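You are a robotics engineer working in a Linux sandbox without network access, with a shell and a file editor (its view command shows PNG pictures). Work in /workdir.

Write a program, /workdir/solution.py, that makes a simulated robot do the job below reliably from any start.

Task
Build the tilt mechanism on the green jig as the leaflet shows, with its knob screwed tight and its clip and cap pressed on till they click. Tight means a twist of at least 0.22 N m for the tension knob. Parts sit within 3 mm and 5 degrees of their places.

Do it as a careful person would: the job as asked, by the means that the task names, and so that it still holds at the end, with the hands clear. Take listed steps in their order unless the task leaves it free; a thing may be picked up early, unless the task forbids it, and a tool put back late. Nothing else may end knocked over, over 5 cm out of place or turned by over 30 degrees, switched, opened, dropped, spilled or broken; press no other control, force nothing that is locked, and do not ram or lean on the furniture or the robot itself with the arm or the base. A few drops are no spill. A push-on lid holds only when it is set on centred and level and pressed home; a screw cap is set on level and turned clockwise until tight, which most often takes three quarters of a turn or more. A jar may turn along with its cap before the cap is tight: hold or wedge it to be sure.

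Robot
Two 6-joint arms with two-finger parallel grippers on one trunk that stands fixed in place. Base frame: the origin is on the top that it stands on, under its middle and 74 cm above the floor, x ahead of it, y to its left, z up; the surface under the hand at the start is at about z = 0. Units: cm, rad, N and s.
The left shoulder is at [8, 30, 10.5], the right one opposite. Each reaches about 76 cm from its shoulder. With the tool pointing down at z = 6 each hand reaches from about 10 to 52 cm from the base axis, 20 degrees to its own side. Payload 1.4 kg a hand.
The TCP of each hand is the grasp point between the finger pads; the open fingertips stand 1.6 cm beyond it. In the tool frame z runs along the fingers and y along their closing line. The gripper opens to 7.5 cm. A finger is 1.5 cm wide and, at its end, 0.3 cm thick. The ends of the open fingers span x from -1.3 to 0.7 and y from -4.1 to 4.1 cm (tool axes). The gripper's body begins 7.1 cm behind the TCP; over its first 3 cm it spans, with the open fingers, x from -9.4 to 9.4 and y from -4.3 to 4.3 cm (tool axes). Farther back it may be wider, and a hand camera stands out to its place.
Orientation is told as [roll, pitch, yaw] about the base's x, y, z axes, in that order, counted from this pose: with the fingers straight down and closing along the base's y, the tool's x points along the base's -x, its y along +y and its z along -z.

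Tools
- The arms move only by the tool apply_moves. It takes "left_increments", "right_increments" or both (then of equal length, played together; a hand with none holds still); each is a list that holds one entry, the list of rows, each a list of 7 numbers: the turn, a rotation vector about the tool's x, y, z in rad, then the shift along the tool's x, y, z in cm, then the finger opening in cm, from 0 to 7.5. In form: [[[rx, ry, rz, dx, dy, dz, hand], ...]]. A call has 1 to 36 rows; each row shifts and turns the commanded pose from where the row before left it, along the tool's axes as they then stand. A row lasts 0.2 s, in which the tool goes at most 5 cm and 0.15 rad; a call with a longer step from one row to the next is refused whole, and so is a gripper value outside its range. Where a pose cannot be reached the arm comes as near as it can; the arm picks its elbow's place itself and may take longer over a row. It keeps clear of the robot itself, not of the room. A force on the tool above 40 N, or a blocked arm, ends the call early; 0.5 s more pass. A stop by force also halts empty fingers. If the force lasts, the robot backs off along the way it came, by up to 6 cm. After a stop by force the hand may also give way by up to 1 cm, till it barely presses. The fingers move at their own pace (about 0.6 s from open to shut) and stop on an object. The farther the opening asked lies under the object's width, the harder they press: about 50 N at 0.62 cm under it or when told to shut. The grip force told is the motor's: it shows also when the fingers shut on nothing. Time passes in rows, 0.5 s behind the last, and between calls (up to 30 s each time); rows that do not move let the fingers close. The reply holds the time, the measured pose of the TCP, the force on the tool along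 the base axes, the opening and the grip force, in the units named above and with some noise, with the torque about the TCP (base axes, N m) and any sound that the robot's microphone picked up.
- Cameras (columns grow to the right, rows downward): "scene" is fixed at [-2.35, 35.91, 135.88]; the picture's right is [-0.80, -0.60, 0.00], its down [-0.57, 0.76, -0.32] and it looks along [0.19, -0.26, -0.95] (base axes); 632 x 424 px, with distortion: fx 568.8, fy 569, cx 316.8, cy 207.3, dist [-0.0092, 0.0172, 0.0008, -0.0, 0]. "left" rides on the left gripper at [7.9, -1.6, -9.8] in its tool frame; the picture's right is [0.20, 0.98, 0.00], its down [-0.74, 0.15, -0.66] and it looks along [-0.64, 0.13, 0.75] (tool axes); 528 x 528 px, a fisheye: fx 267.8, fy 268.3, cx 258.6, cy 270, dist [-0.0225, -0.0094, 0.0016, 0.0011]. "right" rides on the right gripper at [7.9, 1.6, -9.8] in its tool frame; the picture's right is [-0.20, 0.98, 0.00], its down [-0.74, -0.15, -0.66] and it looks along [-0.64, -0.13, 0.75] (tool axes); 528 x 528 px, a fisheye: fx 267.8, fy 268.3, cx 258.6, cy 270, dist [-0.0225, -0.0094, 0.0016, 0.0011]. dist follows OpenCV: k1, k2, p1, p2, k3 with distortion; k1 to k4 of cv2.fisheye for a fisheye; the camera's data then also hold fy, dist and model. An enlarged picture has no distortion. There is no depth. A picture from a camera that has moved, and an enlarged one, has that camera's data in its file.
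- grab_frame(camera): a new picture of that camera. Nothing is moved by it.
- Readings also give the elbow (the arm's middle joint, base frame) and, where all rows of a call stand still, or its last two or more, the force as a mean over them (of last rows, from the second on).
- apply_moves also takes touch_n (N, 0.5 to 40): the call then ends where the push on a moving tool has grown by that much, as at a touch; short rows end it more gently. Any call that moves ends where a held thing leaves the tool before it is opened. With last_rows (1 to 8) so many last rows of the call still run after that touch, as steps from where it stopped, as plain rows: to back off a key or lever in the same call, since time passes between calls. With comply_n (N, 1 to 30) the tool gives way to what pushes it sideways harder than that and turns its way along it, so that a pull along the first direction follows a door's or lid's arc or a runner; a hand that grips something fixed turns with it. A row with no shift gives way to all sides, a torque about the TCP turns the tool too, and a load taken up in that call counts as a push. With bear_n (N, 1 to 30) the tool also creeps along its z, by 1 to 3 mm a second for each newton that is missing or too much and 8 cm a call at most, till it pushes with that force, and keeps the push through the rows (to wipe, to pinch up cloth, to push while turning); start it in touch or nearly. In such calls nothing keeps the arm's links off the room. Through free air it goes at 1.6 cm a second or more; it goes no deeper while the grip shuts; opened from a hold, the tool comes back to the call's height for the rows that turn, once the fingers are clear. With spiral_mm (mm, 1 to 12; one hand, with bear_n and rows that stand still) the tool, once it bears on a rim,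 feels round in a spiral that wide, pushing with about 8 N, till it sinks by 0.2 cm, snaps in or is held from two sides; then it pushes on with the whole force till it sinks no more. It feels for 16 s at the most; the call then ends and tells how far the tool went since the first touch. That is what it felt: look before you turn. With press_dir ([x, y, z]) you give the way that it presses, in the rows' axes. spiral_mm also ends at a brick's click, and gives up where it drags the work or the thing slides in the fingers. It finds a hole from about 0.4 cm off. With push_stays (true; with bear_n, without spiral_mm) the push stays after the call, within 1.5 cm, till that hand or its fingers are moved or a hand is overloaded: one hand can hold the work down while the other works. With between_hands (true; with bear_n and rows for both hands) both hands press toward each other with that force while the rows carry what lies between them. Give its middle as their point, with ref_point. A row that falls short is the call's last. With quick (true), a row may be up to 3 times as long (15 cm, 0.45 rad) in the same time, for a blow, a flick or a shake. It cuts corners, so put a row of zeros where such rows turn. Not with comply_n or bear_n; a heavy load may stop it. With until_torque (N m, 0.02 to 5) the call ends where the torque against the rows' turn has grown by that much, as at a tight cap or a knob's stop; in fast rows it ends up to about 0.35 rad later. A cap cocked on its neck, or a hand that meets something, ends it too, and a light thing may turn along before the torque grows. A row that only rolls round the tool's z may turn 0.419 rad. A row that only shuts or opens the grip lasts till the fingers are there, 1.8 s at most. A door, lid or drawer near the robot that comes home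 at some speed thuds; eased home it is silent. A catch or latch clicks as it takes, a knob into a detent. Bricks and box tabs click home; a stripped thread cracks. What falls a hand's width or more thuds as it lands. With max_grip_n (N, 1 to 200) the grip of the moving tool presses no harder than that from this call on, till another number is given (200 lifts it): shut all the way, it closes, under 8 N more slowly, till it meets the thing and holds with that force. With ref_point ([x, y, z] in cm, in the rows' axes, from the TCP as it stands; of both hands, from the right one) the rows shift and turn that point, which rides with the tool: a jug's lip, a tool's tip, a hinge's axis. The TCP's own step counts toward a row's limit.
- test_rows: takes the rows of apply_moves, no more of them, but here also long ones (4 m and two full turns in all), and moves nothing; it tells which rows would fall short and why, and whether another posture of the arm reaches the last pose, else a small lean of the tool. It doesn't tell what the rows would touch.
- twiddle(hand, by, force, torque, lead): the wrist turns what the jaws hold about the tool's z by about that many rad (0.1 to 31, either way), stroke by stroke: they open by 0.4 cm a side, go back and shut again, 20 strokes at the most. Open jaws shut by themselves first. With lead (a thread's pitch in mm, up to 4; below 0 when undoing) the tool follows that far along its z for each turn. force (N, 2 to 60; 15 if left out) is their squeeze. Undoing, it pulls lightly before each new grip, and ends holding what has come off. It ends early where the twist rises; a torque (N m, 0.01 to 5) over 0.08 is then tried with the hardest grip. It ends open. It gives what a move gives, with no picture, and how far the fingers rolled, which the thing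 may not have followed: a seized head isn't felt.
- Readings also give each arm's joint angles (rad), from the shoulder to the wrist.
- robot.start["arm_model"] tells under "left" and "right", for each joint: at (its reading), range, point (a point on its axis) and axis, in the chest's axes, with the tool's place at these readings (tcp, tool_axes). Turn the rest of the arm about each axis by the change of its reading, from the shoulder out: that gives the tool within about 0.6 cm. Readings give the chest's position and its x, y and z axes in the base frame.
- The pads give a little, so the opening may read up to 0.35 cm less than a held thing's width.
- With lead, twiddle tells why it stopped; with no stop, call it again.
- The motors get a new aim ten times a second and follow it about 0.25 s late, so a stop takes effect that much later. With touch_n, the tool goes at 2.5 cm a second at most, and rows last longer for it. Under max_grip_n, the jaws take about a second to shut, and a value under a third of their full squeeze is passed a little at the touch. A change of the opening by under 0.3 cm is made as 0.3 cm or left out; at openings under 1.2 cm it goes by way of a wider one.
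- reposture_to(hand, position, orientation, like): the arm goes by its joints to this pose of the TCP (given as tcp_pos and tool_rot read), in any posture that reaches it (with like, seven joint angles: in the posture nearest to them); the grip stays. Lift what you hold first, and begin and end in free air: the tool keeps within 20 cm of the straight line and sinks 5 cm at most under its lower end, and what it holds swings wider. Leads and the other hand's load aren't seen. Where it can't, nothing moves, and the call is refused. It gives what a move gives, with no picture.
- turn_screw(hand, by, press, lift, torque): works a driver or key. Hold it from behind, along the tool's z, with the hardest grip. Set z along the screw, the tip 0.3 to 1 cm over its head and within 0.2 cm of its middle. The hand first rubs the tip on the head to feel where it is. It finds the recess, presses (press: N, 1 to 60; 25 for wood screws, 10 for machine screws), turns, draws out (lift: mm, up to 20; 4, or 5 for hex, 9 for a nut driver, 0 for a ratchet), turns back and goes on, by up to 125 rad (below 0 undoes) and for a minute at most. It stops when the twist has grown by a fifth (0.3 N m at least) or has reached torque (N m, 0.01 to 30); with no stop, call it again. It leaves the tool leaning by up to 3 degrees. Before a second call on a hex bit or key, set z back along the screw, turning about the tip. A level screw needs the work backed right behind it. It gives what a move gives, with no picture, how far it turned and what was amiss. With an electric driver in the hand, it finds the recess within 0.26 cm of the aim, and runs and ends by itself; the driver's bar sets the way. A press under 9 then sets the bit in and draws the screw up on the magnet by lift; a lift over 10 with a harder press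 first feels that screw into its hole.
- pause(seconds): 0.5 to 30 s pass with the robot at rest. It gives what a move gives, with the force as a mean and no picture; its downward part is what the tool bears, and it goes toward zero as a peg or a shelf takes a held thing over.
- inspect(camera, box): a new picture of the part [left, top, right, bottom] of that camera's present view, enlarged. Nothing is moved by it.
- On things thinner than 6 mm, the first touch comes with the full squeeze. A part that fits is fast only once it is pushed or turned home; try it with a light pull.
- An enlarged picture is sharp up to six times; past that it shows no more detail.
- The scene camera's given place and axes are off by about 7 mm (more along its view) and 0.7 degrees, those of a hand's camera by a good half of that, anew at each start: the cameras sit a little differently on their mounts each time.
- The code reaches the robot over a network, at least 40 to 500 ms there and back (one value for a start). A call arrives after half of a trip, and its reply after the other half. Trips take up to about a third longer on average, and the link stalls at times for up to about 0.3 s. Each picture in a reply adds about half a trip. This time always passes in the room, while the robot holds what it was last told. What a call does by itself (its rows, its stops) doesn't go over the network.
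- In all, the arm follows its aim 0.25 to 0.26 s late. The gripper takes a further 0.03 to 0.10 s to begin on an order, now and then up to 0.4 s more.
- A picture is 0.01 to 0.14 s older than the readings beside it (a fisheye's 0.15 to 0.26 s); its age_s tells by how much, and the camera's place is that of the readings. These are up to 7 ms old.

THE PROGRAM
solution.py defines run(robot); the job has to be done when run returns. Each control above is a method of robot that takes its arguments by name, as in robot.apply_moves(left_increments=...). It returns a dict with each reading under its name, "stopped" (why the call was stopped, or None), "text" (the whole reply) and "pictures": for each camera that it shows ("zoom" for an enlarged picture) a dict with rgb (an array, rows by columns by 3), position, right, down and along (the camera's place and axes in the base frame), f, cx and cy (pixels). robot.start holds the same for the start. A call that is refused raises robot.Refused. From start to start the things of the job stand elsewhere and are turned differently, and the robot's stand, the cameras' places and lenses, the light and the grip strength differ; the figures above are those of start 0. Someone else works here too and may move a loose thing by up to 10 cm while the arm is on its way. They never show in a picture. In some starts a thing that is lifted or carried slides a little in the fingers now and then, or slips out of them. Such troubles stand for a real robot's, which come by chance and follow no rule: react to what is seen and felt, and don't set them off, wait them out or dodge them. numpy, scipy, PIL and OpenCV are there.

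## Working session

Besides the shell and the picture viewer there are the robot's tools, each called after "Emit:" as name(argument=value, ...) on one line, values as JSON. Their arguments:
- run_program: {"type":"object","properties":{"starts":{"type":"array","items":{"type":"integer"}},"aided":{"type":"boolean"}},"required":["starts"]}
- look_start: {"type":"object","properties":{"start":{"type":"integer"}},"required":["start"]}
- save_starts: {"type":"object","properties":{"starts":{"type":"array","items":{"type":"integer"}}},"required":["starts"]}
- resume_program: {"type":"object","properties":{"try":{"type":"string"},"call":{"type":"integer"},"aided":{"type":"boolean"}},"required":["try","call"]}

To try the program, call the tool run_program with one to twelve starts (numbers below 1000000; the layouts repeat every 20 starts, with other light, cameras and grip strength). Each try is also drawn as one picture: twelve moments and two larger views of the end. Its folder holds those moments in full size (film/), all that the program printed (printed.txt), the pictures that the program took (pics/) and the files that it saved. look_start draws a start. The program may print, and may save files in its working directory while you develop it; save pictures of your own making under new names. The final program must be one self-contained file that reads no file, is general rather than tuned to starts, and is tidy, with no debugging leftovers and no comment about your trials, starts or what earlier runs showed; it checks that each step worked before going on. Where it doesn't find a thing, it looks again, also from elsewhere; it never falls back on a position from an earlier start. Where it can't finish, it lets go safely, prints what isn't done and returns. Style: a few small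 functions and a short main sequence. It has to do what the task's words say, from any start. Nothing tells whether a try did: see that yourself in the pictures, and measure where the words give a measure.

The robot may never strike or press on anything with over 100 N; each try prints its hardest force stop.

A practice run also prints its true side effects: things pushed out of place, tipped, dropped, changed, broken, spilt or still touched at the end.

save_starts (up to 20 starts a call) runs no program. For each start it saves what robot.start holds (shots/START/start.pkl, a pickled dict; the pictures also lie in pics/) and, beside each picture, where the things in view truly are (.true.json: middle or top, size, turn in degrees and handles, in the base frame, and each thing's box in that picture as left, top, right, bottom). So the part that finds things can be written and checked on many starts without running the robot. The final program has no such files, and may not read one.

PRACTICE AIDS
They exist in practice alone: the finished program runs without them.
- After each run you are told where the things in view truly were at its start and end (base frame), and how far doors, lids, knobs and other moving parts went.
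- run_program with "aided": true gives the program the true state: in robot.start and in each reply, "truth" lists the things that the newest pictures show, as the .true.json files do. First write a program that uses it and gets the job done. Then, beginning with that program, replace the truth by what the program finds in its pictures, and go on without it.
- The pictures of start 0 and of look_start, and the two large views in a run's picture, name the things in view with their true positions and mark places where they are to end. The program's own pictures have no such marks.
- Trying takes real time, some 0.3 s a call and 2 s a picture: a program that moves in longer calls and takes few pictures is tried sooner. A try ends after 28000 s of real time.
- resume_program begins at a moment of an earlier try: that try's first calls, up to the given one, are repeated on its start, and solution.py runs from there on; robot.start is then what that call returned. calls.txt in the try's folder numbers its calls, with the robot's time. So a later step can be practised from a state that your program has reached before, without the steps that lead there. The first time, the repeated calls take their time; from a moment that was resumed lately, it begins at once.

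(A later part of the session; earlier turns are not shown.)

```bash
cd /workdir/src; ls -la; wc -l *.py; cat mk.sh; cat final.py
```

```text
total 160
drwxr-xr-x 2 agent agent  4096 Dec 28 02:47 .
drwxr-xr-x 9 agent agent  4096 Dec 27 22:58 ..
-rw-r--r-- 1 agent agent  2737 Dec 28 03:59 a_geo.py
-rw-r--r-- 1 agent agent 17430 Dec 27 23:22 b_vis.py
-rw-r--r-- 1 agent agent 13921 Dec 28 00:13 c_models.py
-rw-r--r-- 1 agent agent 12536 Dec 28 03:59 d_arm.py
-rw-r--r-- 1 agent agent  9701 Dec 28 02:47 e_find.py
-rw-r--r-- 1 agent agent 11066 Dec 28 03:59 f_plan.py
-rw-r--r-- 1 agent agent   682 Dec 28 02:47 final.py
-rw-r--r-- 1 agent agent 11220 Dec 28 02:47 g_cell.py
-rw-r--r-- 1 agent agent 11030 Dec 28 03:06 h_hand.py
-rw-r--r-- 1 agent agent 10534 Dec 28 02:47 i_job.py
-rwxr-xr-x 1 agent agent   208 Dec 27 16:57 mk.sh
-rw-r--r-- 1 agent agent  6390 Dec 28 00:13 y_dev.py
-rw-r--r-- 1 agent agent    58 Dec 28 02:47 z_all.py
-rw-r--r-- 1 agent agent   317 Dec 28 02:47 z_drop.py
-rw-r--r-- 1 agent agent  1040 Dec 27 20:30 z_probe.py
-rw-r--r-- 1 agent agent  1321 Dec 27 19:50 z_res.py
-rw-r--r-- 1 agent agent   239 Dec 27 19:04 z_survey.py
   102 a_geo.py
   343 b_vis.py
   260 c_models.py
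   234 d_arm.py
   165 e_find.py
   211 f_plan.py
    15 final.py
   252 g_cell.py
   233 h_hand.py
   256 i_job.py
   112 y_dev.py
     2 z_all.py
     7 z_drop.py
    18 z_probe.py
    21 z_res.py
     4 z_survey.py
  2235 total
#!/bin/bash
cd /workdir/src; cat [a-x]_*.py y_dev.py "$@" > /workdir/solution.py; python3 -m pyflakes /workdir/solution.py 2>/dev/null; python3 -c "import sys; sys.path.insert(0,'/workdir'); import solution"
"""Writes the final single file from the sources, without the development lines."""
import glob,re,sys
out=[]
for f in sorted(glob.glob('/workdir/src/[a-x]_*.py')):
    text=open(f).read().strip('\n')
    lines=[l for l in text.split('\n') if not re.match(r'\s*(note|show|checkpoint|practice_drop|dump_scene)\(|\s*judge\.base|\s*load\.pictures = ',l)]
    out.append('\n'.join(lines))
s='\n\n\n'.join(out)+'\n'
def sub(a,b):
    global s
    assert s.count(a)==1,a
    s=s.replace(a,b)
sub('def work(robot, cell, todo):\n','def run(robot):\n    cell, todo = Cell(robot), list(PARTS)\n')
sub('if JIG not in cell.places: prepare(cell)','prepare(cell)')
open(sys.argv[1],'w').write(s)
```

```bash
cd /workdir/src; cat a_geo.py b_vis.py c_models.py
```

```text
"""Builds the chair tilt mechanism on the green jig, with both arms and model-based vision.

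Lengths are in cm, angles in rad. A pose is a 4 x 4 matrix. Once the jig is found, all poses
are told in its frame: the origin on the table under its middle, x away from the robot, z up.
"""
import functools
import itertools
import re

import cv2
import numpy as np
from scipy.optimize import least_squares
from scipy.spatial import ConvexHull
from scipy.spatial.transform import Rotation

inv = np.linalg.inv
norm = np.linalg.norm
X, Y, Z = np.eye(3)
DOWN = np.diag([-1.0, 1.0, -1.0])


class Trouble(Exception):
    """A step did not work out."""


class Impasse(Trouble):
    """A thorough search has brought nothing, so that trying again will hardly help."""


# ---------------------------------------------------------------- poses

def rot(vector):
    return cv2.Rodrigues(np.asarray(vector, float))[0]


def rotvec(frames):
    return Rotation.from_matrix(frames[..., :3, :3].reshape(-1, 3, 3)).as_rotvec().reshape(*frames.shape[:-2], 3)


def pose(place=(0, 0, 0), axes=np.eye(3)):
    result = np.eye(4)
    result[:3, :3], result[:3, 3] = axes, place
    return result


def flat(place=(0, 0, 0), yaw=0.0):
    return pose(place, rot(Z * yaw))


def carry(frame, points):
    return np.asarray(points, float) @ frame[:3, :3].T + frame[:3, 3]


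def shifted(frames, shift):
    result = np.array(frames)
    result[..., :3, 3] += shift
    return result


def nudged(frame, step):
    """The pose turned by step[:3] about its own origin and shifted by step[3:], in the outer axes."""
    return pose(frame[:3, 3] + step[3:], rot(step[:3]) @ frame[:3, :3])


def pivoted(point, turn):
    """The motion that turns by this rotation vector about a point."""
    return pose(point, rot(turn)) @ pose(-np.asarray(point))


def yawed(frame, turns):
    return [frame @ flat(yaw=turn) for turn in turns]


def gap(start, goal):
    """The step that nudges start into goal."""
    turn = rotvec(goal[..., :3, :3] @ np.swapaxes(start[..., :3, :3], -1, -2))
    return np.concatenate([turn, goal[..., :3, 3] - start[..., :3, 3]], axis=-1)


def heading(frame):
    return np.arctan2(frame[1, 0] - frame[0, 1], frame[0, 0] + frame[1, 1])


def wrap(angle, period=2 * np.pi):
    return (angle + period / 2) % period - period / 2


def unit(vector):
    return vector / max(norm(vector), 1e-9)


def squared(columns):
    """The rotation nearest to these three axes."""
    left, _, right = np.linalg.svd(np.transpose(columns))
    return left @ right


def hand_pose(place, yaw=0.0, lean=0.0):
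    """A tool pose whose fingers point down, leaning ahead about their closing line."""
    return pose(place, rot(Z * yaw) @ rot(-Y * lean) @ DOWN)


# ---------------------------------------------------------------- shapes

class Shape:
    """Edges to be matched in pictures, and convex solids that hide them."""

    def __init__(self):
        self.marks = np.zeros((0, 9))
        self.tubes, self.walls, self.solids, self.hulls, self.skin = [], [], [], [], np.zeros((0, 3))

    def line(self, start, end, tint=(0, 0, 0), pitch=0.3):
        """A straight edge. tint is the colour step from its right to its left, seen from above."""
        self.marks = np.vstack([self.marks, line_marks(start, end, pitch, tint)])
        return self

    def loop(self, points, tint=(0, 0, 0), pitch=0.3):
        for start, end in zip(points, np.roll(points, -1, axis=0)):
            self.line(start, end, tint, pitch)
        return self

    def ring(self, middle, radius, axis=Z, tint=(0, 0, 0)):
        count = int(np.clip(radius * 32, 10, 48))
        spokes = circle(axis, count)
        marks = np.c_[middle + radius * spokes, np.cross(axis, spokes), np.tile(tint, (count, 1))]
        self.marks = np.vstack([self.marks, marks])
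        return self

    def tube(self, start, end, radius, facing=np.zeros(3), tint=np.zeros(3)):
        """A cylinder's side, or the quarter of it that faces this way; its outline depends on the eye."""
        self.tubes.append((start, end, radius, facing, tint))
        return self

    def pillow(self, xs, ys, zs, radius):
        """A block with rounded edges."""
        ways = np.array(list(itertools.product((-1, 1), repeat=3)))
        corners = np.array(list(itertools.product(xs, ys, zs))) - radius * ways
        for first, second in itertools.combinations(range(8), 2):
            if (ways[first] != ways[second]).sum() == 1:
                self.tube(corners[first], corners[second], radius, ways[first] + ways[second])
        return self.solid(corners + 0.7 * radius * ways)

    def slab(self, outline, low, high, tint, pitch=0.5):
        """A slab of which only the outline shows; tint is the colour step into it."""
        for start, end in zip(outline, np.roll(outline, -1, axis=0)):
            self.walls.append([line_marks((*start, z), (*end, z), pitch, tint) for z in (low, high)])
        return self

    def solid(self, points):
        hull = ConvexHull(points)
        self.solids.append(np.unique(hull.equations.round(6), axis=0))
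        self.hulls.append(hull.points)
        sides = {tuple(sorted(pair)) for corners in hull.simplices for pair in itertools.combinations(corners, 2)}
        skin = np.vstack([hull.points] + [line_marks(*hull.points[list(side)], 1.0)[:, :3] for side in sorted(sides)])
        self.skin = np.vstack([self.skin, skin[np.unique(skin.round(), axis=0, return_index=True)[1]]])
        return self

    def block(self, xs, ys, zs):
        return self.solid(np.array(list(itertools.product(xs, ys, zs)), float))

    def prism(self, outline, low, high):
        """An upright convex prism with all its edges."""
        bottom, top = (np.c_[outline, np.full(len(outline), z)] for z in (low, high))
        for start, end in zip(bottom, top):
            self.line(start, end)
        return self.loop(bottom).loop(top).solid(np.vstack([bottom, top]))

    def round(self, profile, axis=Z, middle=(0, 0, 0)):
        """A convex body of revolution; profile lists (radius, height) from one end to the other."""
        stations = [(radius, middle + axis * height) for radius, height in profile]
        for radius, place in stations:
            self.ring(place, radius, axis)
        for (radius, start), (next_radius, end) in zip(stations, stations[1:]):
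            if abs(radius - next_radius) < 0.01:
                self.tube(start, end, radius)
        return self.solid(np.vstack([place + radius * circle(axis, 16) for radius, place in stations]))

    def add(self, other, place):
        """Takes in the solids of another shape that stands at this pose."""
        self.solids += [faces @ inv(place) for faces in other.solids]
        self.skin = np.vstack([self.skin, carry(place, other.skin)])
        return self

    def edges(self, eye):
        """The marks, with the outlines of the round bodies as they are seen from eye."""
        marks = [self.marks]
        for foot, top in self.walls:
            way = 1 if foot[0, 4] * (eye[0] - foot[0, 0]) > foot[0, 3] * (eye[1] - foot[0, 1]) else -1
            for rim, side in ((foot, way), (top, -way)):
                if side * (eye[2] - rim[0, 2]) > 0:
                    marks.append(rim * np.repeat([1, 1, side], 3))
        for start, end, radius, facing, tint in self.tubes:
            axis = (end - start) / norm(end - start)
            toward = eye - start - axis * (axis @ (eye - start))
            share = min(radius / norm(toward), 0.99)
            toward /= norm(toward)
            for side in (-1, 1):
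                out = radius * (share * toward + side * np.sqrt(1 - share ** 2) * np.cross(axis, toward))
                if out @ facing >= 0.66 * radius * norm(facing):
                    marks.append(line_marks(start + out, end + out, 0.2, side * tint))
        return np.vstack(marks)

    def distance(self, points):
        """About how far these points lie outside the solids."""
        return np.min([(points @ faces[:, :3].T + faces[:, 3]).max(axis=-1) for faces in self.solids], axis=0)

    def hides(self, eye, points, margin):
        """Which points lie behind a solid that is grown by margin."""
        hidden = np.zeros(len(points), bool)
        for faces in self.solids:
            outside = points @ faces[:, :3].T + faces[:, 3] - margin
            rate = (eye - points) @ faces[:, :3].T
            rate[np.abs(rate) < 1e-9] = 1e-9
            cross = -outside / rate
            enter = np.where(rate < 0, cross, 0).max(axis=1, initial=0)
            leave = np.where(rate > 0, cross, 1).min(axis=1, initial=1)
            hidden |= enter < leave
        return hidden


def circle(axis, count):
    first = np.cross(axis, Y if abs(axis[1]) < 0.9 else X)
    angles = (np.arange(count)[:, None] + 0.5) * 2 * np.pi / count
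    return np.cos(angles) * first + np.sin(angles) * np.cross(axis, first)


def line_marks(start, end, pitch, tint=(0, 0, 0)):
    along = np.subtract(end, start, dtype=float)
    count = max(1, int(norm(along) / pitch))
    places = start + along * (np.arange(count)[:, None] + 0.5) / count
    return np.c_[places, np.tile(np.r_[along / norm(along), tint], (count, 1))]


def rectangle(x, y, half_x, half_y, z=None):
    corners = np.array([(1, -1), (1, 1), (-1, 1), (-1, -1)]) * (half_x, half_y) + (x, y)
    return corners if z is None else np.c_[corners, np.full(4, z)]


# ---------------------------------------------------------------- pictures

GAMMA = 1.6


class Picture:
    """One picture with its camera's pose, and the placed shapes that hide a part of it."""

    def __init__(self, data, camera, blockers=()):
        self.data, self.pose, self.blockers = data, camera, list(blockers)
        self.size = np.array(data["rgb"].shape[1::-1])
        self.light = cv2.GaussianBlur((data["rgb"].astype(np.float32) / 255) ** GAMMA, (0, 0), 0.8)
        self.tone = np.log(255 * self.light ** (1 / GAMMA) + 16)

    def pixels(self, points):
        local = (np.reshape(points, (-1, 3)) - self.pose[:3, 3]) @ self.pose[:3, :3]
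        return lens_pixels(self.data, local)

    def shows(self, pixels, border=3):
        inside = ((pixels > border) & (pixels < self.size - 1 - border)).all(axis=-1)
        if self.data.get("model") == "fisheye":
            inside &= norm(pixels - self.size / 2, axis=-1) < 0.535 * self.size[0] - border
        return inside

    def scale(self, point):
        """Pixels to the cm at this point."""
        ray = point - self.pose[:3, 3]
        depth = norm(ray) if self.data.get("model") == "fisheye" else ray @ self.pose[:3, 2]
        return self.data["f"] / max(depth, 1.0)

    def outline(self, shape, frame, blockers=()):
        """The shape's visible marks, their pixels and their normals in the picture."""
        eye = carry(inv(frame), self.pose[:3, 3])
        marks = shape.edges(eye)
        marks = marks[~shape.hides(eye, marks[:, :3], -0.045)]
        points = carry(frame, marks[:, :3])
        pixels = self.pixels(points)
        along = self.pixels(points + 0.02 * marks[:, 3:6] @ frame[:3, :3].T) - pixels
        length = norm(along, axis=1)
        good = self.shows(pixels) & (length > 0.005 * self.scale(frame[:3, 3]))
        for other, place in self.blockers + list(blockers):
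            back = inv(place)
            good &= ~other.hides(carry(back, self.pose[:3, 3]), carry(back, points), 0.03)
        normals = np.c_[along[:, 1], -along[:, 0]] / np.maximum(length, 1e-9)[:, None]
        return marks[good], pixels[good], normals[good]

    def find_edges(self, pixels, normals, tints, reach):
        """Offset and strength of the best edge within reach of each pixel, along its normal."""
        step = max(0.5, reach / 12)
        offsets = np.arange(-reach - 3 * step, reach + 3.01 * step, step)
        across = pixels[:, None] + offsets[None, :, None] * normals[:, None]
        along = np.c_[-normals[:, 1], normals[:, 0]][:, None]
        light = sum(sample(self.light, across + side * along) for side in (-2, 0, 2)) / 3
        tone = np.log(255 * light ** (1 / GAMMA) + 16)
        change, offsets = tone[:, 3:] - tone[:, :-3], (offsets[3:] + offsets[:-3]) / 2
        strength = np.where(tints.any(axis=1)[:, None], np.einsum("nsc,nc->ns", change, tints), norm(change, axis=2))
        slope = norm(light[:, 3:] - light[:, :-3], axis=2)
        before, here, after = slope[:, :-2], slope[:, 1:-1], slope[:, 2:]
        peak = np.where((here > before) & (here >= after), np.maximum(strength[:, 1:-1], 0), 0)
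        rows = np.arange(len(pixels))
        best = np.argmax(np.sqrt(peak) * np.exp(-(offsets[1:-1] / reach) ** 2), axis=1)
        before, here, after = before[rows, best], here[rows, best], after[rows, best]
        fine = np.clip(0.5 * (before - after) / np.minimum(before - 2 * here + after, -1e-6), -0.5, 0.5)
        return offsets[1:-1][best] + fine * step, peak[rows, best]


def shoot(robot, name, camera, point, radius, blockers=()):
    """A new picture of the camera that stands at this pose: the whole one, or enlarged around a point."""
    if point is None:
        return Picture(robot.grab_frame(camera=name)["pictures"][name], camera, blockers)
    lens, local = robot.start["pictures"][name], carry(inv(camera), [point])
    size = np.array(lens["rgb"].shape[1::-1])
    half = np.clip(lens["f"] * radius / norm(local), size.min() / 12, size.min() / 3)
    middle = np.clip(lens_pixels(lens, local)[0], half, size - half)
    box = np.r_[middle - half, middle + half].round().astype(int).tolist()
    return Picture(robot.inspect(camera=name, box=box)["pictures"]["zoom"], camera, blockers)


def camera_pose(data):
    return pose(data["position"], squared([data["right"], data["down"], data["along"]]))


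def lens_pixels(lens, local):
    """Pixels of points that are given in the camera's axes."""
    k = lens.get("dist", np.zeros(5))
    if lens.get("model") == "fisheye":
        radius = norm(local[:, :2], axis=1) + 1e-9
        angle = np.arctan2(radius, local[:, 2])
        stretch = angle * np.polyval([k[3], k[2], k[1], k[0], 1], np.minimum(angle, 1.3) ** 2) / radius
        plane = local[:, :2] * stretch[:, None]
    else:
        plane = local[:, :2] / np.maximum(local[:, 2:], 0.01)
        square = np.minimum((plane ** 2).sum(axis=1, keepdims=True), 1.0)
        plane = plane * (1 + k[0] * square + k[1] * square ** 2) + 2 * plane * (plane @ [[k[3]], [k[2]]]) \
            + square * [k[3], k[2]]
    return plane * [lens["f"], lens.get("fy", lens["f"])] + [lens["cx"], lens["cy"]]


def sample(image, pixels):
    return cv2.remap(image, pixels.astype(np.float32), None, cv2.INTER_LINEAR, borderMode=cv2.BORDER_REPLICATE)


# ---------------------------------------------------------------- fitting shapes to pictures

class Fit:
    """A fitted pose, the share of the visible marks that lie on edges, and the pose's covariance."""

    def __init__(self, frame, share=0.0, count=0, covariance=np.eye(6)):
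        self.pose, self.share, self.count, self.covariance = frame, share, count, covariance
< truncated lines 348-426 >
...s * np.cos(angle) + down * np.sin(angle), axis=2)
        maps.append(part / (part + 0.05) * (part / total) ** 6)
    return np.array([cv2.GaussianBlur(one, (0, 0), 0.6) for one in maps], np.float32)


def way_index(normals):
    return np.round(np.arctan2(normals[:, 1], normals[:, 0]) * 8 / np.pi).astype(int) % 8


def locate(shape, pictures, guess, spread, reach, variants=(), blockers=()):
    """Searches the first picture within reach of the guess and its variants, then fits the shape to all pictures."""
    ray = guess[:3, 3] - pictures[0].pose[:3, 3]
    depth = 0.6 * reach * ray / norm(ray)
    starts = [shifted(start, way * depth) for way in (0, -1, 1) for start in (guess, *variants)]
    starts = [guess] + slide(shape, pictures[0], starts, reach, max(12.0, 25.0 / reach), blockers)
    reaches = [max(0.05, min(reach / 4, 1.0) * 0.65 ** step) for step in range(7)]
    return max((refine(shape, pictures, start, spread, reaches, blockers, guess) for start in starts),
               key=merit)


# ---------------------------------------------------------------- the hand, the jig and the parts

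STUD = np.array([0.0, -6.2, 0.0])
STUD_TOP = 12.1
PIVOT = np.array([0.0, -0.47, 4.0])
TIPS = np.array([0.2, 0.0, 1.6])
ROUND, SIDE = 24, np.pi / 2
ALL_YAWS, ALL_LEANS, BOTH_WAYS = np.arange(ROUND) * np.pi / 12, np.arange(-3.15, 3.1, 0.1), (0.0, np.pi)
GREEN, BLUE, WHITE = np.array([-0.8, 1.2, -0.4]), np.array([-0.7, 0.0, 0.7]), np.full(3, 0.58)


@functools.lru_cache(maxsize=None)
def hand_shape(width, side):
    """The gripper at this opening with its camera, in the tool's frame; only the fingers have marks."""
    hand = Shape()
    for way in (-1, 1):
        def at(x, out, z):
            return np.array([x, way * (width / 2 + out), z])
        hand.line(at(0.5, 0, 1.6), at(-0.48, 0, 1.6), pitch=0.1).line(at(-0.48, 0, 1.6), at(-2.51, 0, -0.9), pitch=0.15)
        hand.line(at(0.66, 0, 1.6), at(0.66, 0.26, 1.6), pitch=0.08)
        hand.line(at(0.7, 0.31, 1.4), at(0.7, 0.754, -1.164), pitch=0.15)
        hand.line(at(0.7, 0.754, -1.164), at(0.77, 1.449, -3), pitch=0.15)
        tip, waist, root = ([at(x, out, z) for x in xs for out in outs] for z, xs, outs in (
            (1.6, (-0.48, 0.66), (0, 0.26)), (-1.16, (-2.72, 0.7), (0, 0.75)), (-6, (-9, 0.75), (0.2, 2.6))))
        hand.solid(np.array(tip + waist)).solid(np.array(waist + root))
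    hand.block((-9.5, 0.7), (-4.3, 4.3), (-9, -6.4)).block((-8, -1), (-3.2, 3.2), (-18, -9))
    return hand


@functools.lru_cache(maxsize=None)
def camera_shape(side):
    return Shape().block((6, 11.2), (-1.6 * side - 2.2, -1.6 * side + 2.2), (-13.5, -8.2))


def jig_shape():
    jig = Shape().block((-8.98, 8.98), (-11.98, 11.98), (0.06, 0.95)).block((-7.6, 7.6), (-10.2, 10.2), (0.9, 1.3))
    jig.slab(rectangle(0, 0, 9.0, 11.98), 0.09, 0.93, GREEN).slab(rectangle(0, 0, 7.6, 10.2), 1.0, 1.3, -GREEN)
    jig.loop(rectangle(-5.2, -5.5, 0.815, 2.216, 1.32), WHITE, 0.2)
    for x, y in rectangle(0, 0, 6.0, 8.8):
        jig.ring((x, y, 2.1), 0.2, tint=WHITE)
    for way in (-1, 1):
        jig.solid(np.array([(way * x, PIVOT[1] + y, z) for x in (2.93, 3.3)
                            for y, z in ((-2.6, 1.3), (2.6, 1.3), (-1.5, 5.3), (1.5, 5.3))]))
    jig.ring(STUD + 2.8 * Z, 1.11, tint=WHITE).solid(np.vstack([STUD + 1.1 * circle(Z, 12) + Z * z for z in (1.3, 2.78)]))
    return jig.round([(0.395, 2.8), (0.395, STUD_TOP - 0.1), (0.3, STUD_TOP)], middle=STUD)


def jig_rim():
    rim = Shape()
    for way in (-1, 1):
        rim.block((way * 7.6, way * 9), (-12, 12), (0.5, 1)).block((-9, 9), (way * 10.2, way * 12), (0.5, 1))
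    return rim


def leaflet_shape():
    sheet = np.array([(-9.6, -21, 0.3), (-9.6, 21, 0.3), (3.5, 21, 26.5), (3.5, -21, 26.5)])
    leaflet = Shape().loop(sheet, pitch=1.0).block((-9.6, 9.6), (-21, 21), (0, 0.3))
    return leaflet.solid(np.vstack([sheet, [(3.5, -10, 0), (3.5, 10, 0)]]))


def rest_shape():
    """The wooden rest of the pin and the clip, in the pin's frame."""
    return Shape().block((-0.5, 7.5), (-6.9, 2.1), (-2.6, -1.6)).block((1.0, 7.0), (-0.8, 0.8), (-1.6, 0.1))


def robot_shape():
    """The mast and the arms' feet, in the base frame."""
    body = Shape().round([(5.5, 0), (5.5, 3)]).round([(3.5, 3), (3.5, 40)])
    for way in (-1, 1):
        body.round([(5.5, 0), (5.5, 15)], middle=np.array([6, 30 * way, 0])).block((3.5, 10.5), (20 * way, 40 * way), (0, 0.6))
    return body


def washer_shape(radius, height, hole, bevel):
    washer = Shape().round([(radius, bevel), (radius, height - bevel)])
    return washer.ring(Z * (height - bevel), hole).ring(Z * bevel, hole)


def cup_shape():
    cup = Shape().tube(Z * 0.03, Z * 1.15, 2.1).ring(Z * 0.03, 2.1).ring(Z * 1.15, 2.1)
    cup.ring(Z * 1.2, 1.877).ring(Z * 1.1, 1.777).ring(Z * 0.3, 0.464).ring(Z * 0.03, 0.464)
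    spokes = circle(Z, 12)
    for start, end in zip(spokes, np.roll(spokes, 1, axis=0)):
        cup.solid(np.array([radius * spoke + Z * z for spoke in (start, end) for radius in (1.85, 2.1) for z in (0.1, 1.12)]))
    return cup.solid(np.vstack([2.1 * spokes + Z * z for z in (0.03, 0.27)]))


def spring_shape():
    spring = Shape().slab(1.7 * circle(Z, 48)[:, :2], 0.24, 3.76, BLUE).tube(Z * 0.24, Z * 3.76, 1.7, tint=BLUE)
    return spring.solid(np.vstack([1.7 * circle(Z, 16) + Z * z for z in (0.24, 3.76)]))


def knob_shape():
    angles = np.arange(48) * np.pi / 24
    spokes = np.c_[np.cos(angles), np.sin(angles), np.zeros(48)]
    knob = Shape().ring(Z * 3.0, 1.11)
    for radius, z in ((2.37, 0.02), (2.37, 2.79), (2.17, 3.0)):
        knob.loop(spokes * (radius + 0.094 * np.cos(8 * angles))[:, None] + Z * z)
    for spoke in spokes[::6]:
        knob.tube(1.74 * spoke + Z * 0.1, 1.74 * spoke + Z * 2.7, 0.725)
    return knob.solid(np.vstack([radius * spokes[::6] + Z * z for radius, z in ((2.47, 0), (2.47, 2.75), (2.25, 2.97))]))


def cap_shape():
    return Shape().round([(1.6, 0.79), (1.6, 1.59), (1.4, 1.8)]).round([(1.03, 0.08), (1.03, 0.79)])


def housing_shape():
    housing = Shape().prism(rectangle(-6.255, 0, 8.615, 2.8), 0.03, 2.58).ring(Z * 2.58, 0.43)
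    housing.round([(1.865, 2.58), (1.865, 5.19)], middle=-10.14 * X).ring((-10.14, 0, 5.19), 1.508)
    return housing.ring((-5.7, -2.8, 1.25), 0.43, Y).ring((-5.7, 2.8, 1.25), 0.43, Y)


def lever_shape():
    lever = Shape().pillow((-1.22, 1.22), (-1.1, 1.1), (0.0, 1.4), 0.14)
    for start, end in ((-9.11, -1.22), (1.22, 3.08)):
        lever.round([(0.4, start), (0.4, end)], X, 0.87 * Z)
    paddle = np.array([(-9.11, -0.89), (-9.11, 0.89), (-13.33, 1.47), (-13.94, 0.98), (-13.94, -0.98), (-13.33, -1.47)])
    return lever.slab(paddle, 0.2, 1.35, -WHITE, 0.2).solid(np.array([(x, y, z) for x, y in paddle for z in (0.2, 1.35)]))


def pin_shape():
    pin = Shape().round([(0.79, -1.475), (0.9, -1.37), (0.9, -0.08)], X).round([(0.403, 0), (0.403, 6.72)], X)
    return pin.round([(0.288, 6.72), (0.288, 7.59)], X).round([(0.403, 7.59), (0.403, 7.7), (0.2, 8.25)], X)


def clip_shape():
    clip = Shape().prism(rectangle(0, 0, 0.594, 1.186), 4.456, 5.58).prism(rectangle(0, 0, 0.329, 1.2), 3.054, 4.456)
    for way in (-1, 1):
        clip.prism(rectangle(0, way * 0.755, 0.329, 0.445), 0.0, 3.054)
    return clip


class Hold:
    """A way to hold a part: a point on it, its width there, the hand's yaws and leans, and how far the tips go past."""

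    def __init__(self, point, width, yaws=ALL_YAWS, leans=np.arange(-0.25, 0.7, 0.1), depth=0.0, cost=0.0, force=200):
        self.point, self.width, self.leans, self.cost, self.force = point, width, np.array(leans), cost, force
        self.allowed = np.isin(np.arange(ROUND), np.round(np.multiply(yaws, 12 / np.pi)) % ROUND)[:, None]
        self.grasps = np.array([[hand_pose(point, yaw, lean) @ pose(depth * Z - TIPS) for lean in leans] for yaw in ALL_YAWS])


class Thing:
    """Something to be found: its shape, its height where it lies about, and its colour beside the table's.

    The colour is (brightness, red over green, green over blue, spread of the brightness), as logarithms.
    It is looked for on the patch, which is the whole shape if none is given.
    """

    def __init__(self, name, shape, colour, symmetry=1, lying=0.0, patch=None):
        self.name, self.shape, self.colour, self.symmetry, self.lying = name, shape, np.array(colour), symmetry, lying
        self.patch = patch or shape
        self.middle = (self.patch.skin.min(axis=0) + self.patch.skin.max(axis=0)) / 2
        self.size = norm(self.patch.skin - self.middle, axis=1).max()

    def spread(self, guess, height):
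        """How unsure the pose is while the thing stands somewhere near a guess."""
        yaw = 0.001 if self.symmetry == ROUND else 0.3 * self.symmetry
        return np.array([0.01, 0.01, yaw if guess[2, 2] > 0.99 else 0.3, 3.0, 3.0, height])


class Falls:
    """How a part may lie after a fall: the angles about a hinge at which it rests, and further ways to hold it then."""

    def __init__(self, rests, holds, hinge=Y, reversible=False):
        self.rests, self.holds, self.hinge, self.reversible = rests, holds, hinge, reversible


class Part(Thing):
    """A thing to be built in: its seat on the jig, the step at which it enters there, and the ways to hold it."""

    def __init__(self, name, shape, colour, seat, entry, holds, falls, symmetry=1, lying=0.0):
        super().__init__(name, shape, colour, symmetry, lying)
        self.seat, self.mouth, self.holds, self.falls = seat, norm(entry), holds, falls
        self.way = -entry / self.mouth
        self.flip = pivoted(self.middle, np.pi * X)

    def before(self, margin):
        """The step from the seat to where the part is this far from entering."""
        return -(self.mouth + margin) * self.way

    def turned_like(self, frame, other):
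        """The pose that looks the same as frame and is turned most like the other."""
        if self.falls.reversible and frame[:3, 2] @ other[:3, 2] < 0:
            frame = frame @ self.flip
        turn = heading(inv(frame) @ other)
        return frame @ flat(yaw=turn if self.symmetry == ROUND else turn - wrap(turn, 2 * np.pi / self.symmetry))

    def misfit(self, frame):
        """How far this pose is from the seat: the turn, the distance along the part's way, and that across it."""
        miss = gap(self.seat, self.turned_like(frame, self.seat))
        return norm(miss[:3]), -miss[3:] @ self.way, norm(np.cross(miss[3:], self.way))

    def sits(self, frame):
        return (np.abs(self.misfit(frame)) < (0.07, 0.6, 0.7)).all()

    def has_entered(self, frame):
        return (np.array(self.misfit(frame)) < (0.4, self.mouth + 0.5, 1.5)).all()

    def grounded(self, frame):
        """This pose lowered onto the table."""
        return shifted(frame, -Z * (frame[2, 3] if frame[2, 2] > 0.9999 else carry(frame, self.shape.skin)[:, 2].min()))

    def tipped(self, angle):
        return self.grounded(pose(axes=rot(angle * self.falls.hinge)))

    def laid(self, frame):
        """The pose in which the part comes to rest when it is let go like this over the table."""
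        spins = [np.arctan2(-frame[2, 1], -frame[2, 0])] if self.symmetry > 2 else np.pi * np.arange(self.symmetry)
        ups = [frame[:3, :3] @ rot(Z * spin) @ rot(-angle * self.falls.hinge) @ Z for angle in self.falls.rests for spin in spins]
        up = max(ups, key=lambda one: one[2])
        return self.grounded(pivoted(carry(frame, self.middle), unit(np.cross(up, Z)) * np.arccos(min(up[2], 1))) @ frame)

    def disorder(self, frame):
        """0 if the part lies as the parts are laid out, 1 if it rests otherwise on the table, 2 if it leans on something."""
        if frame[2, 2] > 0.997 and abs(frame[2, 3] - self.lying) < 0.9:
            return 0
        return 1 if norm(gap(frame, self.laid(frame)) * [14, 14, 14, 0, 0, 1]) < 0.9 else 2

    def spread(self, guess, height):
        return np.maximum(super().spread(guess, height), np.repeat([0.06 * (self.disorder(guess) == 2), 0], 3))


def round_part(name, shape, colour, seat, mouth, width, tips, waist, rests, symmetry=ROUND, force=200):
    """A round part that goes straight down into its seat; it is held at the height tips, or across its waist."""
    hold = Hold(tips * Z, width, ALL_YAWS[::ROUND // symmetry], force=force)
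    spare = Hold(waist * Z, width, leans=ALL_LEANS, depth=min(waist - tips, 0.7), cost=0.4, force=force)
    return Part(name, shape, colour, pose(seat), mouth * Z, [hold], Falls(rests, [spare], Y, np.pi not in rests), symmetry)


def on_stud(height):
    return STUD + height * Z, STUD_TOP - height


JIG = Thing("green jig", jig_shape(), (-0.3, -0.38, 0.07, 0.5), patch=jig_rim())
ROBOT, LEAFLET, REST = robot_shape(), leaflet_shape(), rest_shape()
STOP = round_part("rubber stop", washer_shape(1.1, 1.5, 0.4, 0.1), (0.37, -0.08, -0.08, 0.35), (0, 7.4, 1.3), 1.1,
                  2.2, 0.45, 0.75, (0, SIDE), force=18)
LEVER = Part("height lever", lever_shape(), (-0.3, -0.11, -0.18, 1.0), flat((0.08, 4.07, 1.3)), 1.15 * Z,
             [Hold(0.35 * Z, 2.2, BOTH_WAYS, (0.15, 0.25, 0.35, 0.45, 0.55))],
             Falls((0,), [Hold(0.35 * Z, 2.2, BOTH_WAYS, cost=1.1), Hold((-5, 0, 0.45), 0.8, BOTH_WAYS, cost=1.2)], X))
HOUSING = Part("rocker housing", housing_shape(), (-0.1, -0.13, -0.2, 0.5), flat(STUD + (-0.08, 0.05, 2.8), -SIDE), 9.3 * Z,
               [Hold((-10.14, 0, 3.0), 3.73, (SIDE - off, SIDE + off), cost=off) for off in ALL_YAWS[:5]],
               Falls((0, SIDE, -SIDE), [Hold((-10.14, 0, 4.0), 3.73, (SIDE, -SIDE), ALL_LEANS, 0.7, 0.6)], X))
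PIN = Part("pivot pin", pin_shape(), (-0.2, 0.08, 0.45, 0.6), flat(PIVOT - 3.3 * X), -8.25 * X,
           [Hold((-1.0, 0, -0.55), 1.8, (0.0,), (0.45, 0.55))],
           Falls((0.064,), [Hold(-0.75 * X, 1.8, BOTH_WAYS, ALL_LEANS, 0.5, 1.1), Hold(2.5 * X, 0.8, BOTH_WAYS, ALL_LEANS, 0.4, 1.2)]),
           lying=2.6)
CLIP = Part("pin clip", clip_shape(), (-0.25, 0.7, -0.05, 0.6), flat(PIVOT * Y + (3.85, 0, 1.3)), 4.0 * Z,
            [Hold(4.6 * Z, 2.37, BOTH_WAYS), Hold(4.6 * Z, 1.19, (-SIDE, SIDE), cost=0.12)],
            Falls((1.511,), [Hold(4.9 * Z, 2.37, BOTH_WAYS, ALL_LEANS, 0.3, 0.12)]), 2, lying=1.0)
CUP = round_part("spring cup", cup_shape(), (0.2, -0.11, -0.15, 0.6), *on_stud(5.38), 4.2, 0.35, 0.6, (0, SIDE, np.pi))
SPRING = round_part("tension spring", spring_shape(), (-0.3, -0.36, -0.52, 0.6), *on_stud(5.68), 3.4, 1.4, 2.0, (0, SIDE))
DISC = round_part("thrust disc", washer_shape(1.9, 0.9, 0.43, 0.08), (0.5, -0.1, -0.13, 0.35), *on_stud(9.68),
                  3.8, 0.3, 0.45, (0, SIDE))
KNOB = round_part("tension knob", knob_shape(), (-0.75, -0.11, -0.19, 0.45), *on_stud(10.58), 4.99, 0.6, 1.5, (0, SIDE, np.pi), 8)
CAP = round_part("knob cap", cap_shape(), (-0.1, 0.38, 0.5, 0.5), STUD + 12.8 * Z, 0.8, 3.2, 1.0, 1.3, (0, 0.9, SIDE, np.pi))
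PARTS = [STOP, LEVER, HOUSING, PIN, CLIP, CUP, SPRING, DISC, KNOB, CAP]
```

```bash
cd /workdir/src; sed -n 238,330p b_vis.py
```

```text
# ---------------------------------------------------------------- fitting shapes to pictures

class Fit:
    """A fitted pose, the share of the visible marks that lie on edges, and the pose's covariance."""

    def __init__(self, frame, share=0.0, count=0, covariance=np.eye(6)):
        self.pose, self.share, self.count, self.covariance = frame, share, count, covariance


def merit(fit):
    return fit.count * fit.share


def refine(shape, pictures, frame, spread, reaches, blockers=(), anchor=None):
    """Moves the shape's edges onto the pictures' edges; spread is the pose's uncertainty about anchor."""
    anchor = frame if anchor is None else anchor
    spread = np.asarray(spread, float)
    prior = np.diag(spread ** -2.0) if spread.ndim == 1 else inv(spread)
    for reach in reaches:
        matches = []
        for picture in pictures:
            marks, pixels, normals = picture.outline(shape, frame, blockers)
            if len(marks):
                window = max(2.0, reach * picture.scale(frame[:3, 3]))
                offsets, strength = picture.find_edges(pixels, normals, marks[:, 6:], window)
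                weight = np.clip((strength - 0.015) / 0.06, 0, 1)
                matches.append((picture, marks[:, :3], pixels + offsets[:, None] * normals, normals, weight, window))
        if not matches:
            return Fit(frame)
        for _ in range(3):
            normal, pull, hits = prior.copy(), -prior @ gap(anchor, frame), []
            for picture, points, targets, normals, weight, window in matches:
                def misses(step):
                    return ((picture.pixels(carry(nudged(frame, step), points)) - targets) * normals).sum(axis=1)
                miss = misses(np.zeros(6))
                slopes = np.array([(misses(step) - miss) / 1e-4 for step in 1e-4 * np.eye(6)]).T
                slack = max(0.6, 0.3 * window)
                trust = weight / (1 + (miss / slack) ** 2) ** 2 / (3 * slack) ** 2
                normal += slopes.T @ (slopes * trust[:, None])
                pull -= slopes.T @ (miss * trust)
                hits.append(weight * (np.abs(miss) < max(1.0, 0.025 * picture.scale(frame[:3, 3]))))
            frame = nudged(frame, np.linalg.solve(normal, pull))
    hits = np.concatenate(hits)
    return Fit(frame, hits.mean(), hits.sum(), inv(normal))


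def slide(shape, picture, frames, reach, grain, blockers=(), keep=3):
    """Slides each pose's outline over the picture, shrunk to grain pixels a cm; the best matches, best first."""
    place = frames[0][:3, 3]
    shrink = min(1.0, grain / picture.scale(place))
    tone = cv2.resize(picture.tone, None, fx=shrink, fy=shrink, interpolation=cv2.INTER_AREA)
    span = int(reach * picture.scale(place) * shrink) + 1
    maps = np.pad(edge_maps(tone), ((0, 0), (span + 1,) * 2, (span + 1,) * 2))
    found = []
    for frame in frames:
        marks, pixels, normals = picture.outline(shape, frame, blockers)
        if len(marks) < 10:
            continue
        votes = np.zeros((2 * span + 1,) * 2, np.float32)
        cells = np.round((pixels + 0.5) * shrink + 0.5).astype(int)
        for (column, row), way in zip(cells, way_index(normals)):
            votes += maps[way, row:row + 2 * span + 1, column:column + 2 * span + 1]
        row, column = np.unravel_index(np.argmax(votes), votes.shape)
        shift = np.array([column - span, row - span]) / shrink
        found.append((votes.max() / len(marks), frame, carry(frame, marks[:, :3].mean(axis=0)), shift))
    return [dragged(picture, *match) for _, *match in sorted(found, key=lambda item: -item[0])[:keep]]


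def dragged(picture, frame, point, shift):
    """The pose moved across the line of sight so that point shifts by these pixels."""
    ray = point - picture.pose[:3, 3]
    goal, move = picture.pixels(point)[0] + shift, np.zeros(3)
    for _ in range(3):
        here = picture.pixels(point + move)[0]
        slopes = (picture.pixels(point + move + 0.01 * np.eye(3)) - here).T / 0.01
        move += np.linalg.solve(np.vstack([slopes, ray]), np.r_[goal - here, 0])
    return shifted(frame, move)


def edge_maps(tone):
    """For each of eight directions, how clearly an edge runs across it, from 0 to 1."""
    across, down = (cv2.Sobel(tone, cv2.CV_32F, *order) / 8 for order in ((1, 0), (0, 1)))
    total = np.sqrt((across ** 2 + down ** 2).sum(axis=2)) + 1e-6
    maps = []
    for angle in np.arange(8) * np.pi / 8:
        part = norm(across * np.cos(angle) + down * np.sin(angle), axis=2)
        maps.append(part / (part + 0.05) * (part / total) ** 6)
    return np.array([cv2.GaussianBlur(one, (0, 0), 0.6) for one in maps], np.float32)


def way_index(normals):
    return np.round(np.arctan2(normals[:, 1], normals[:, 0]) * 8 / np.pi).astype(int) % 8
```

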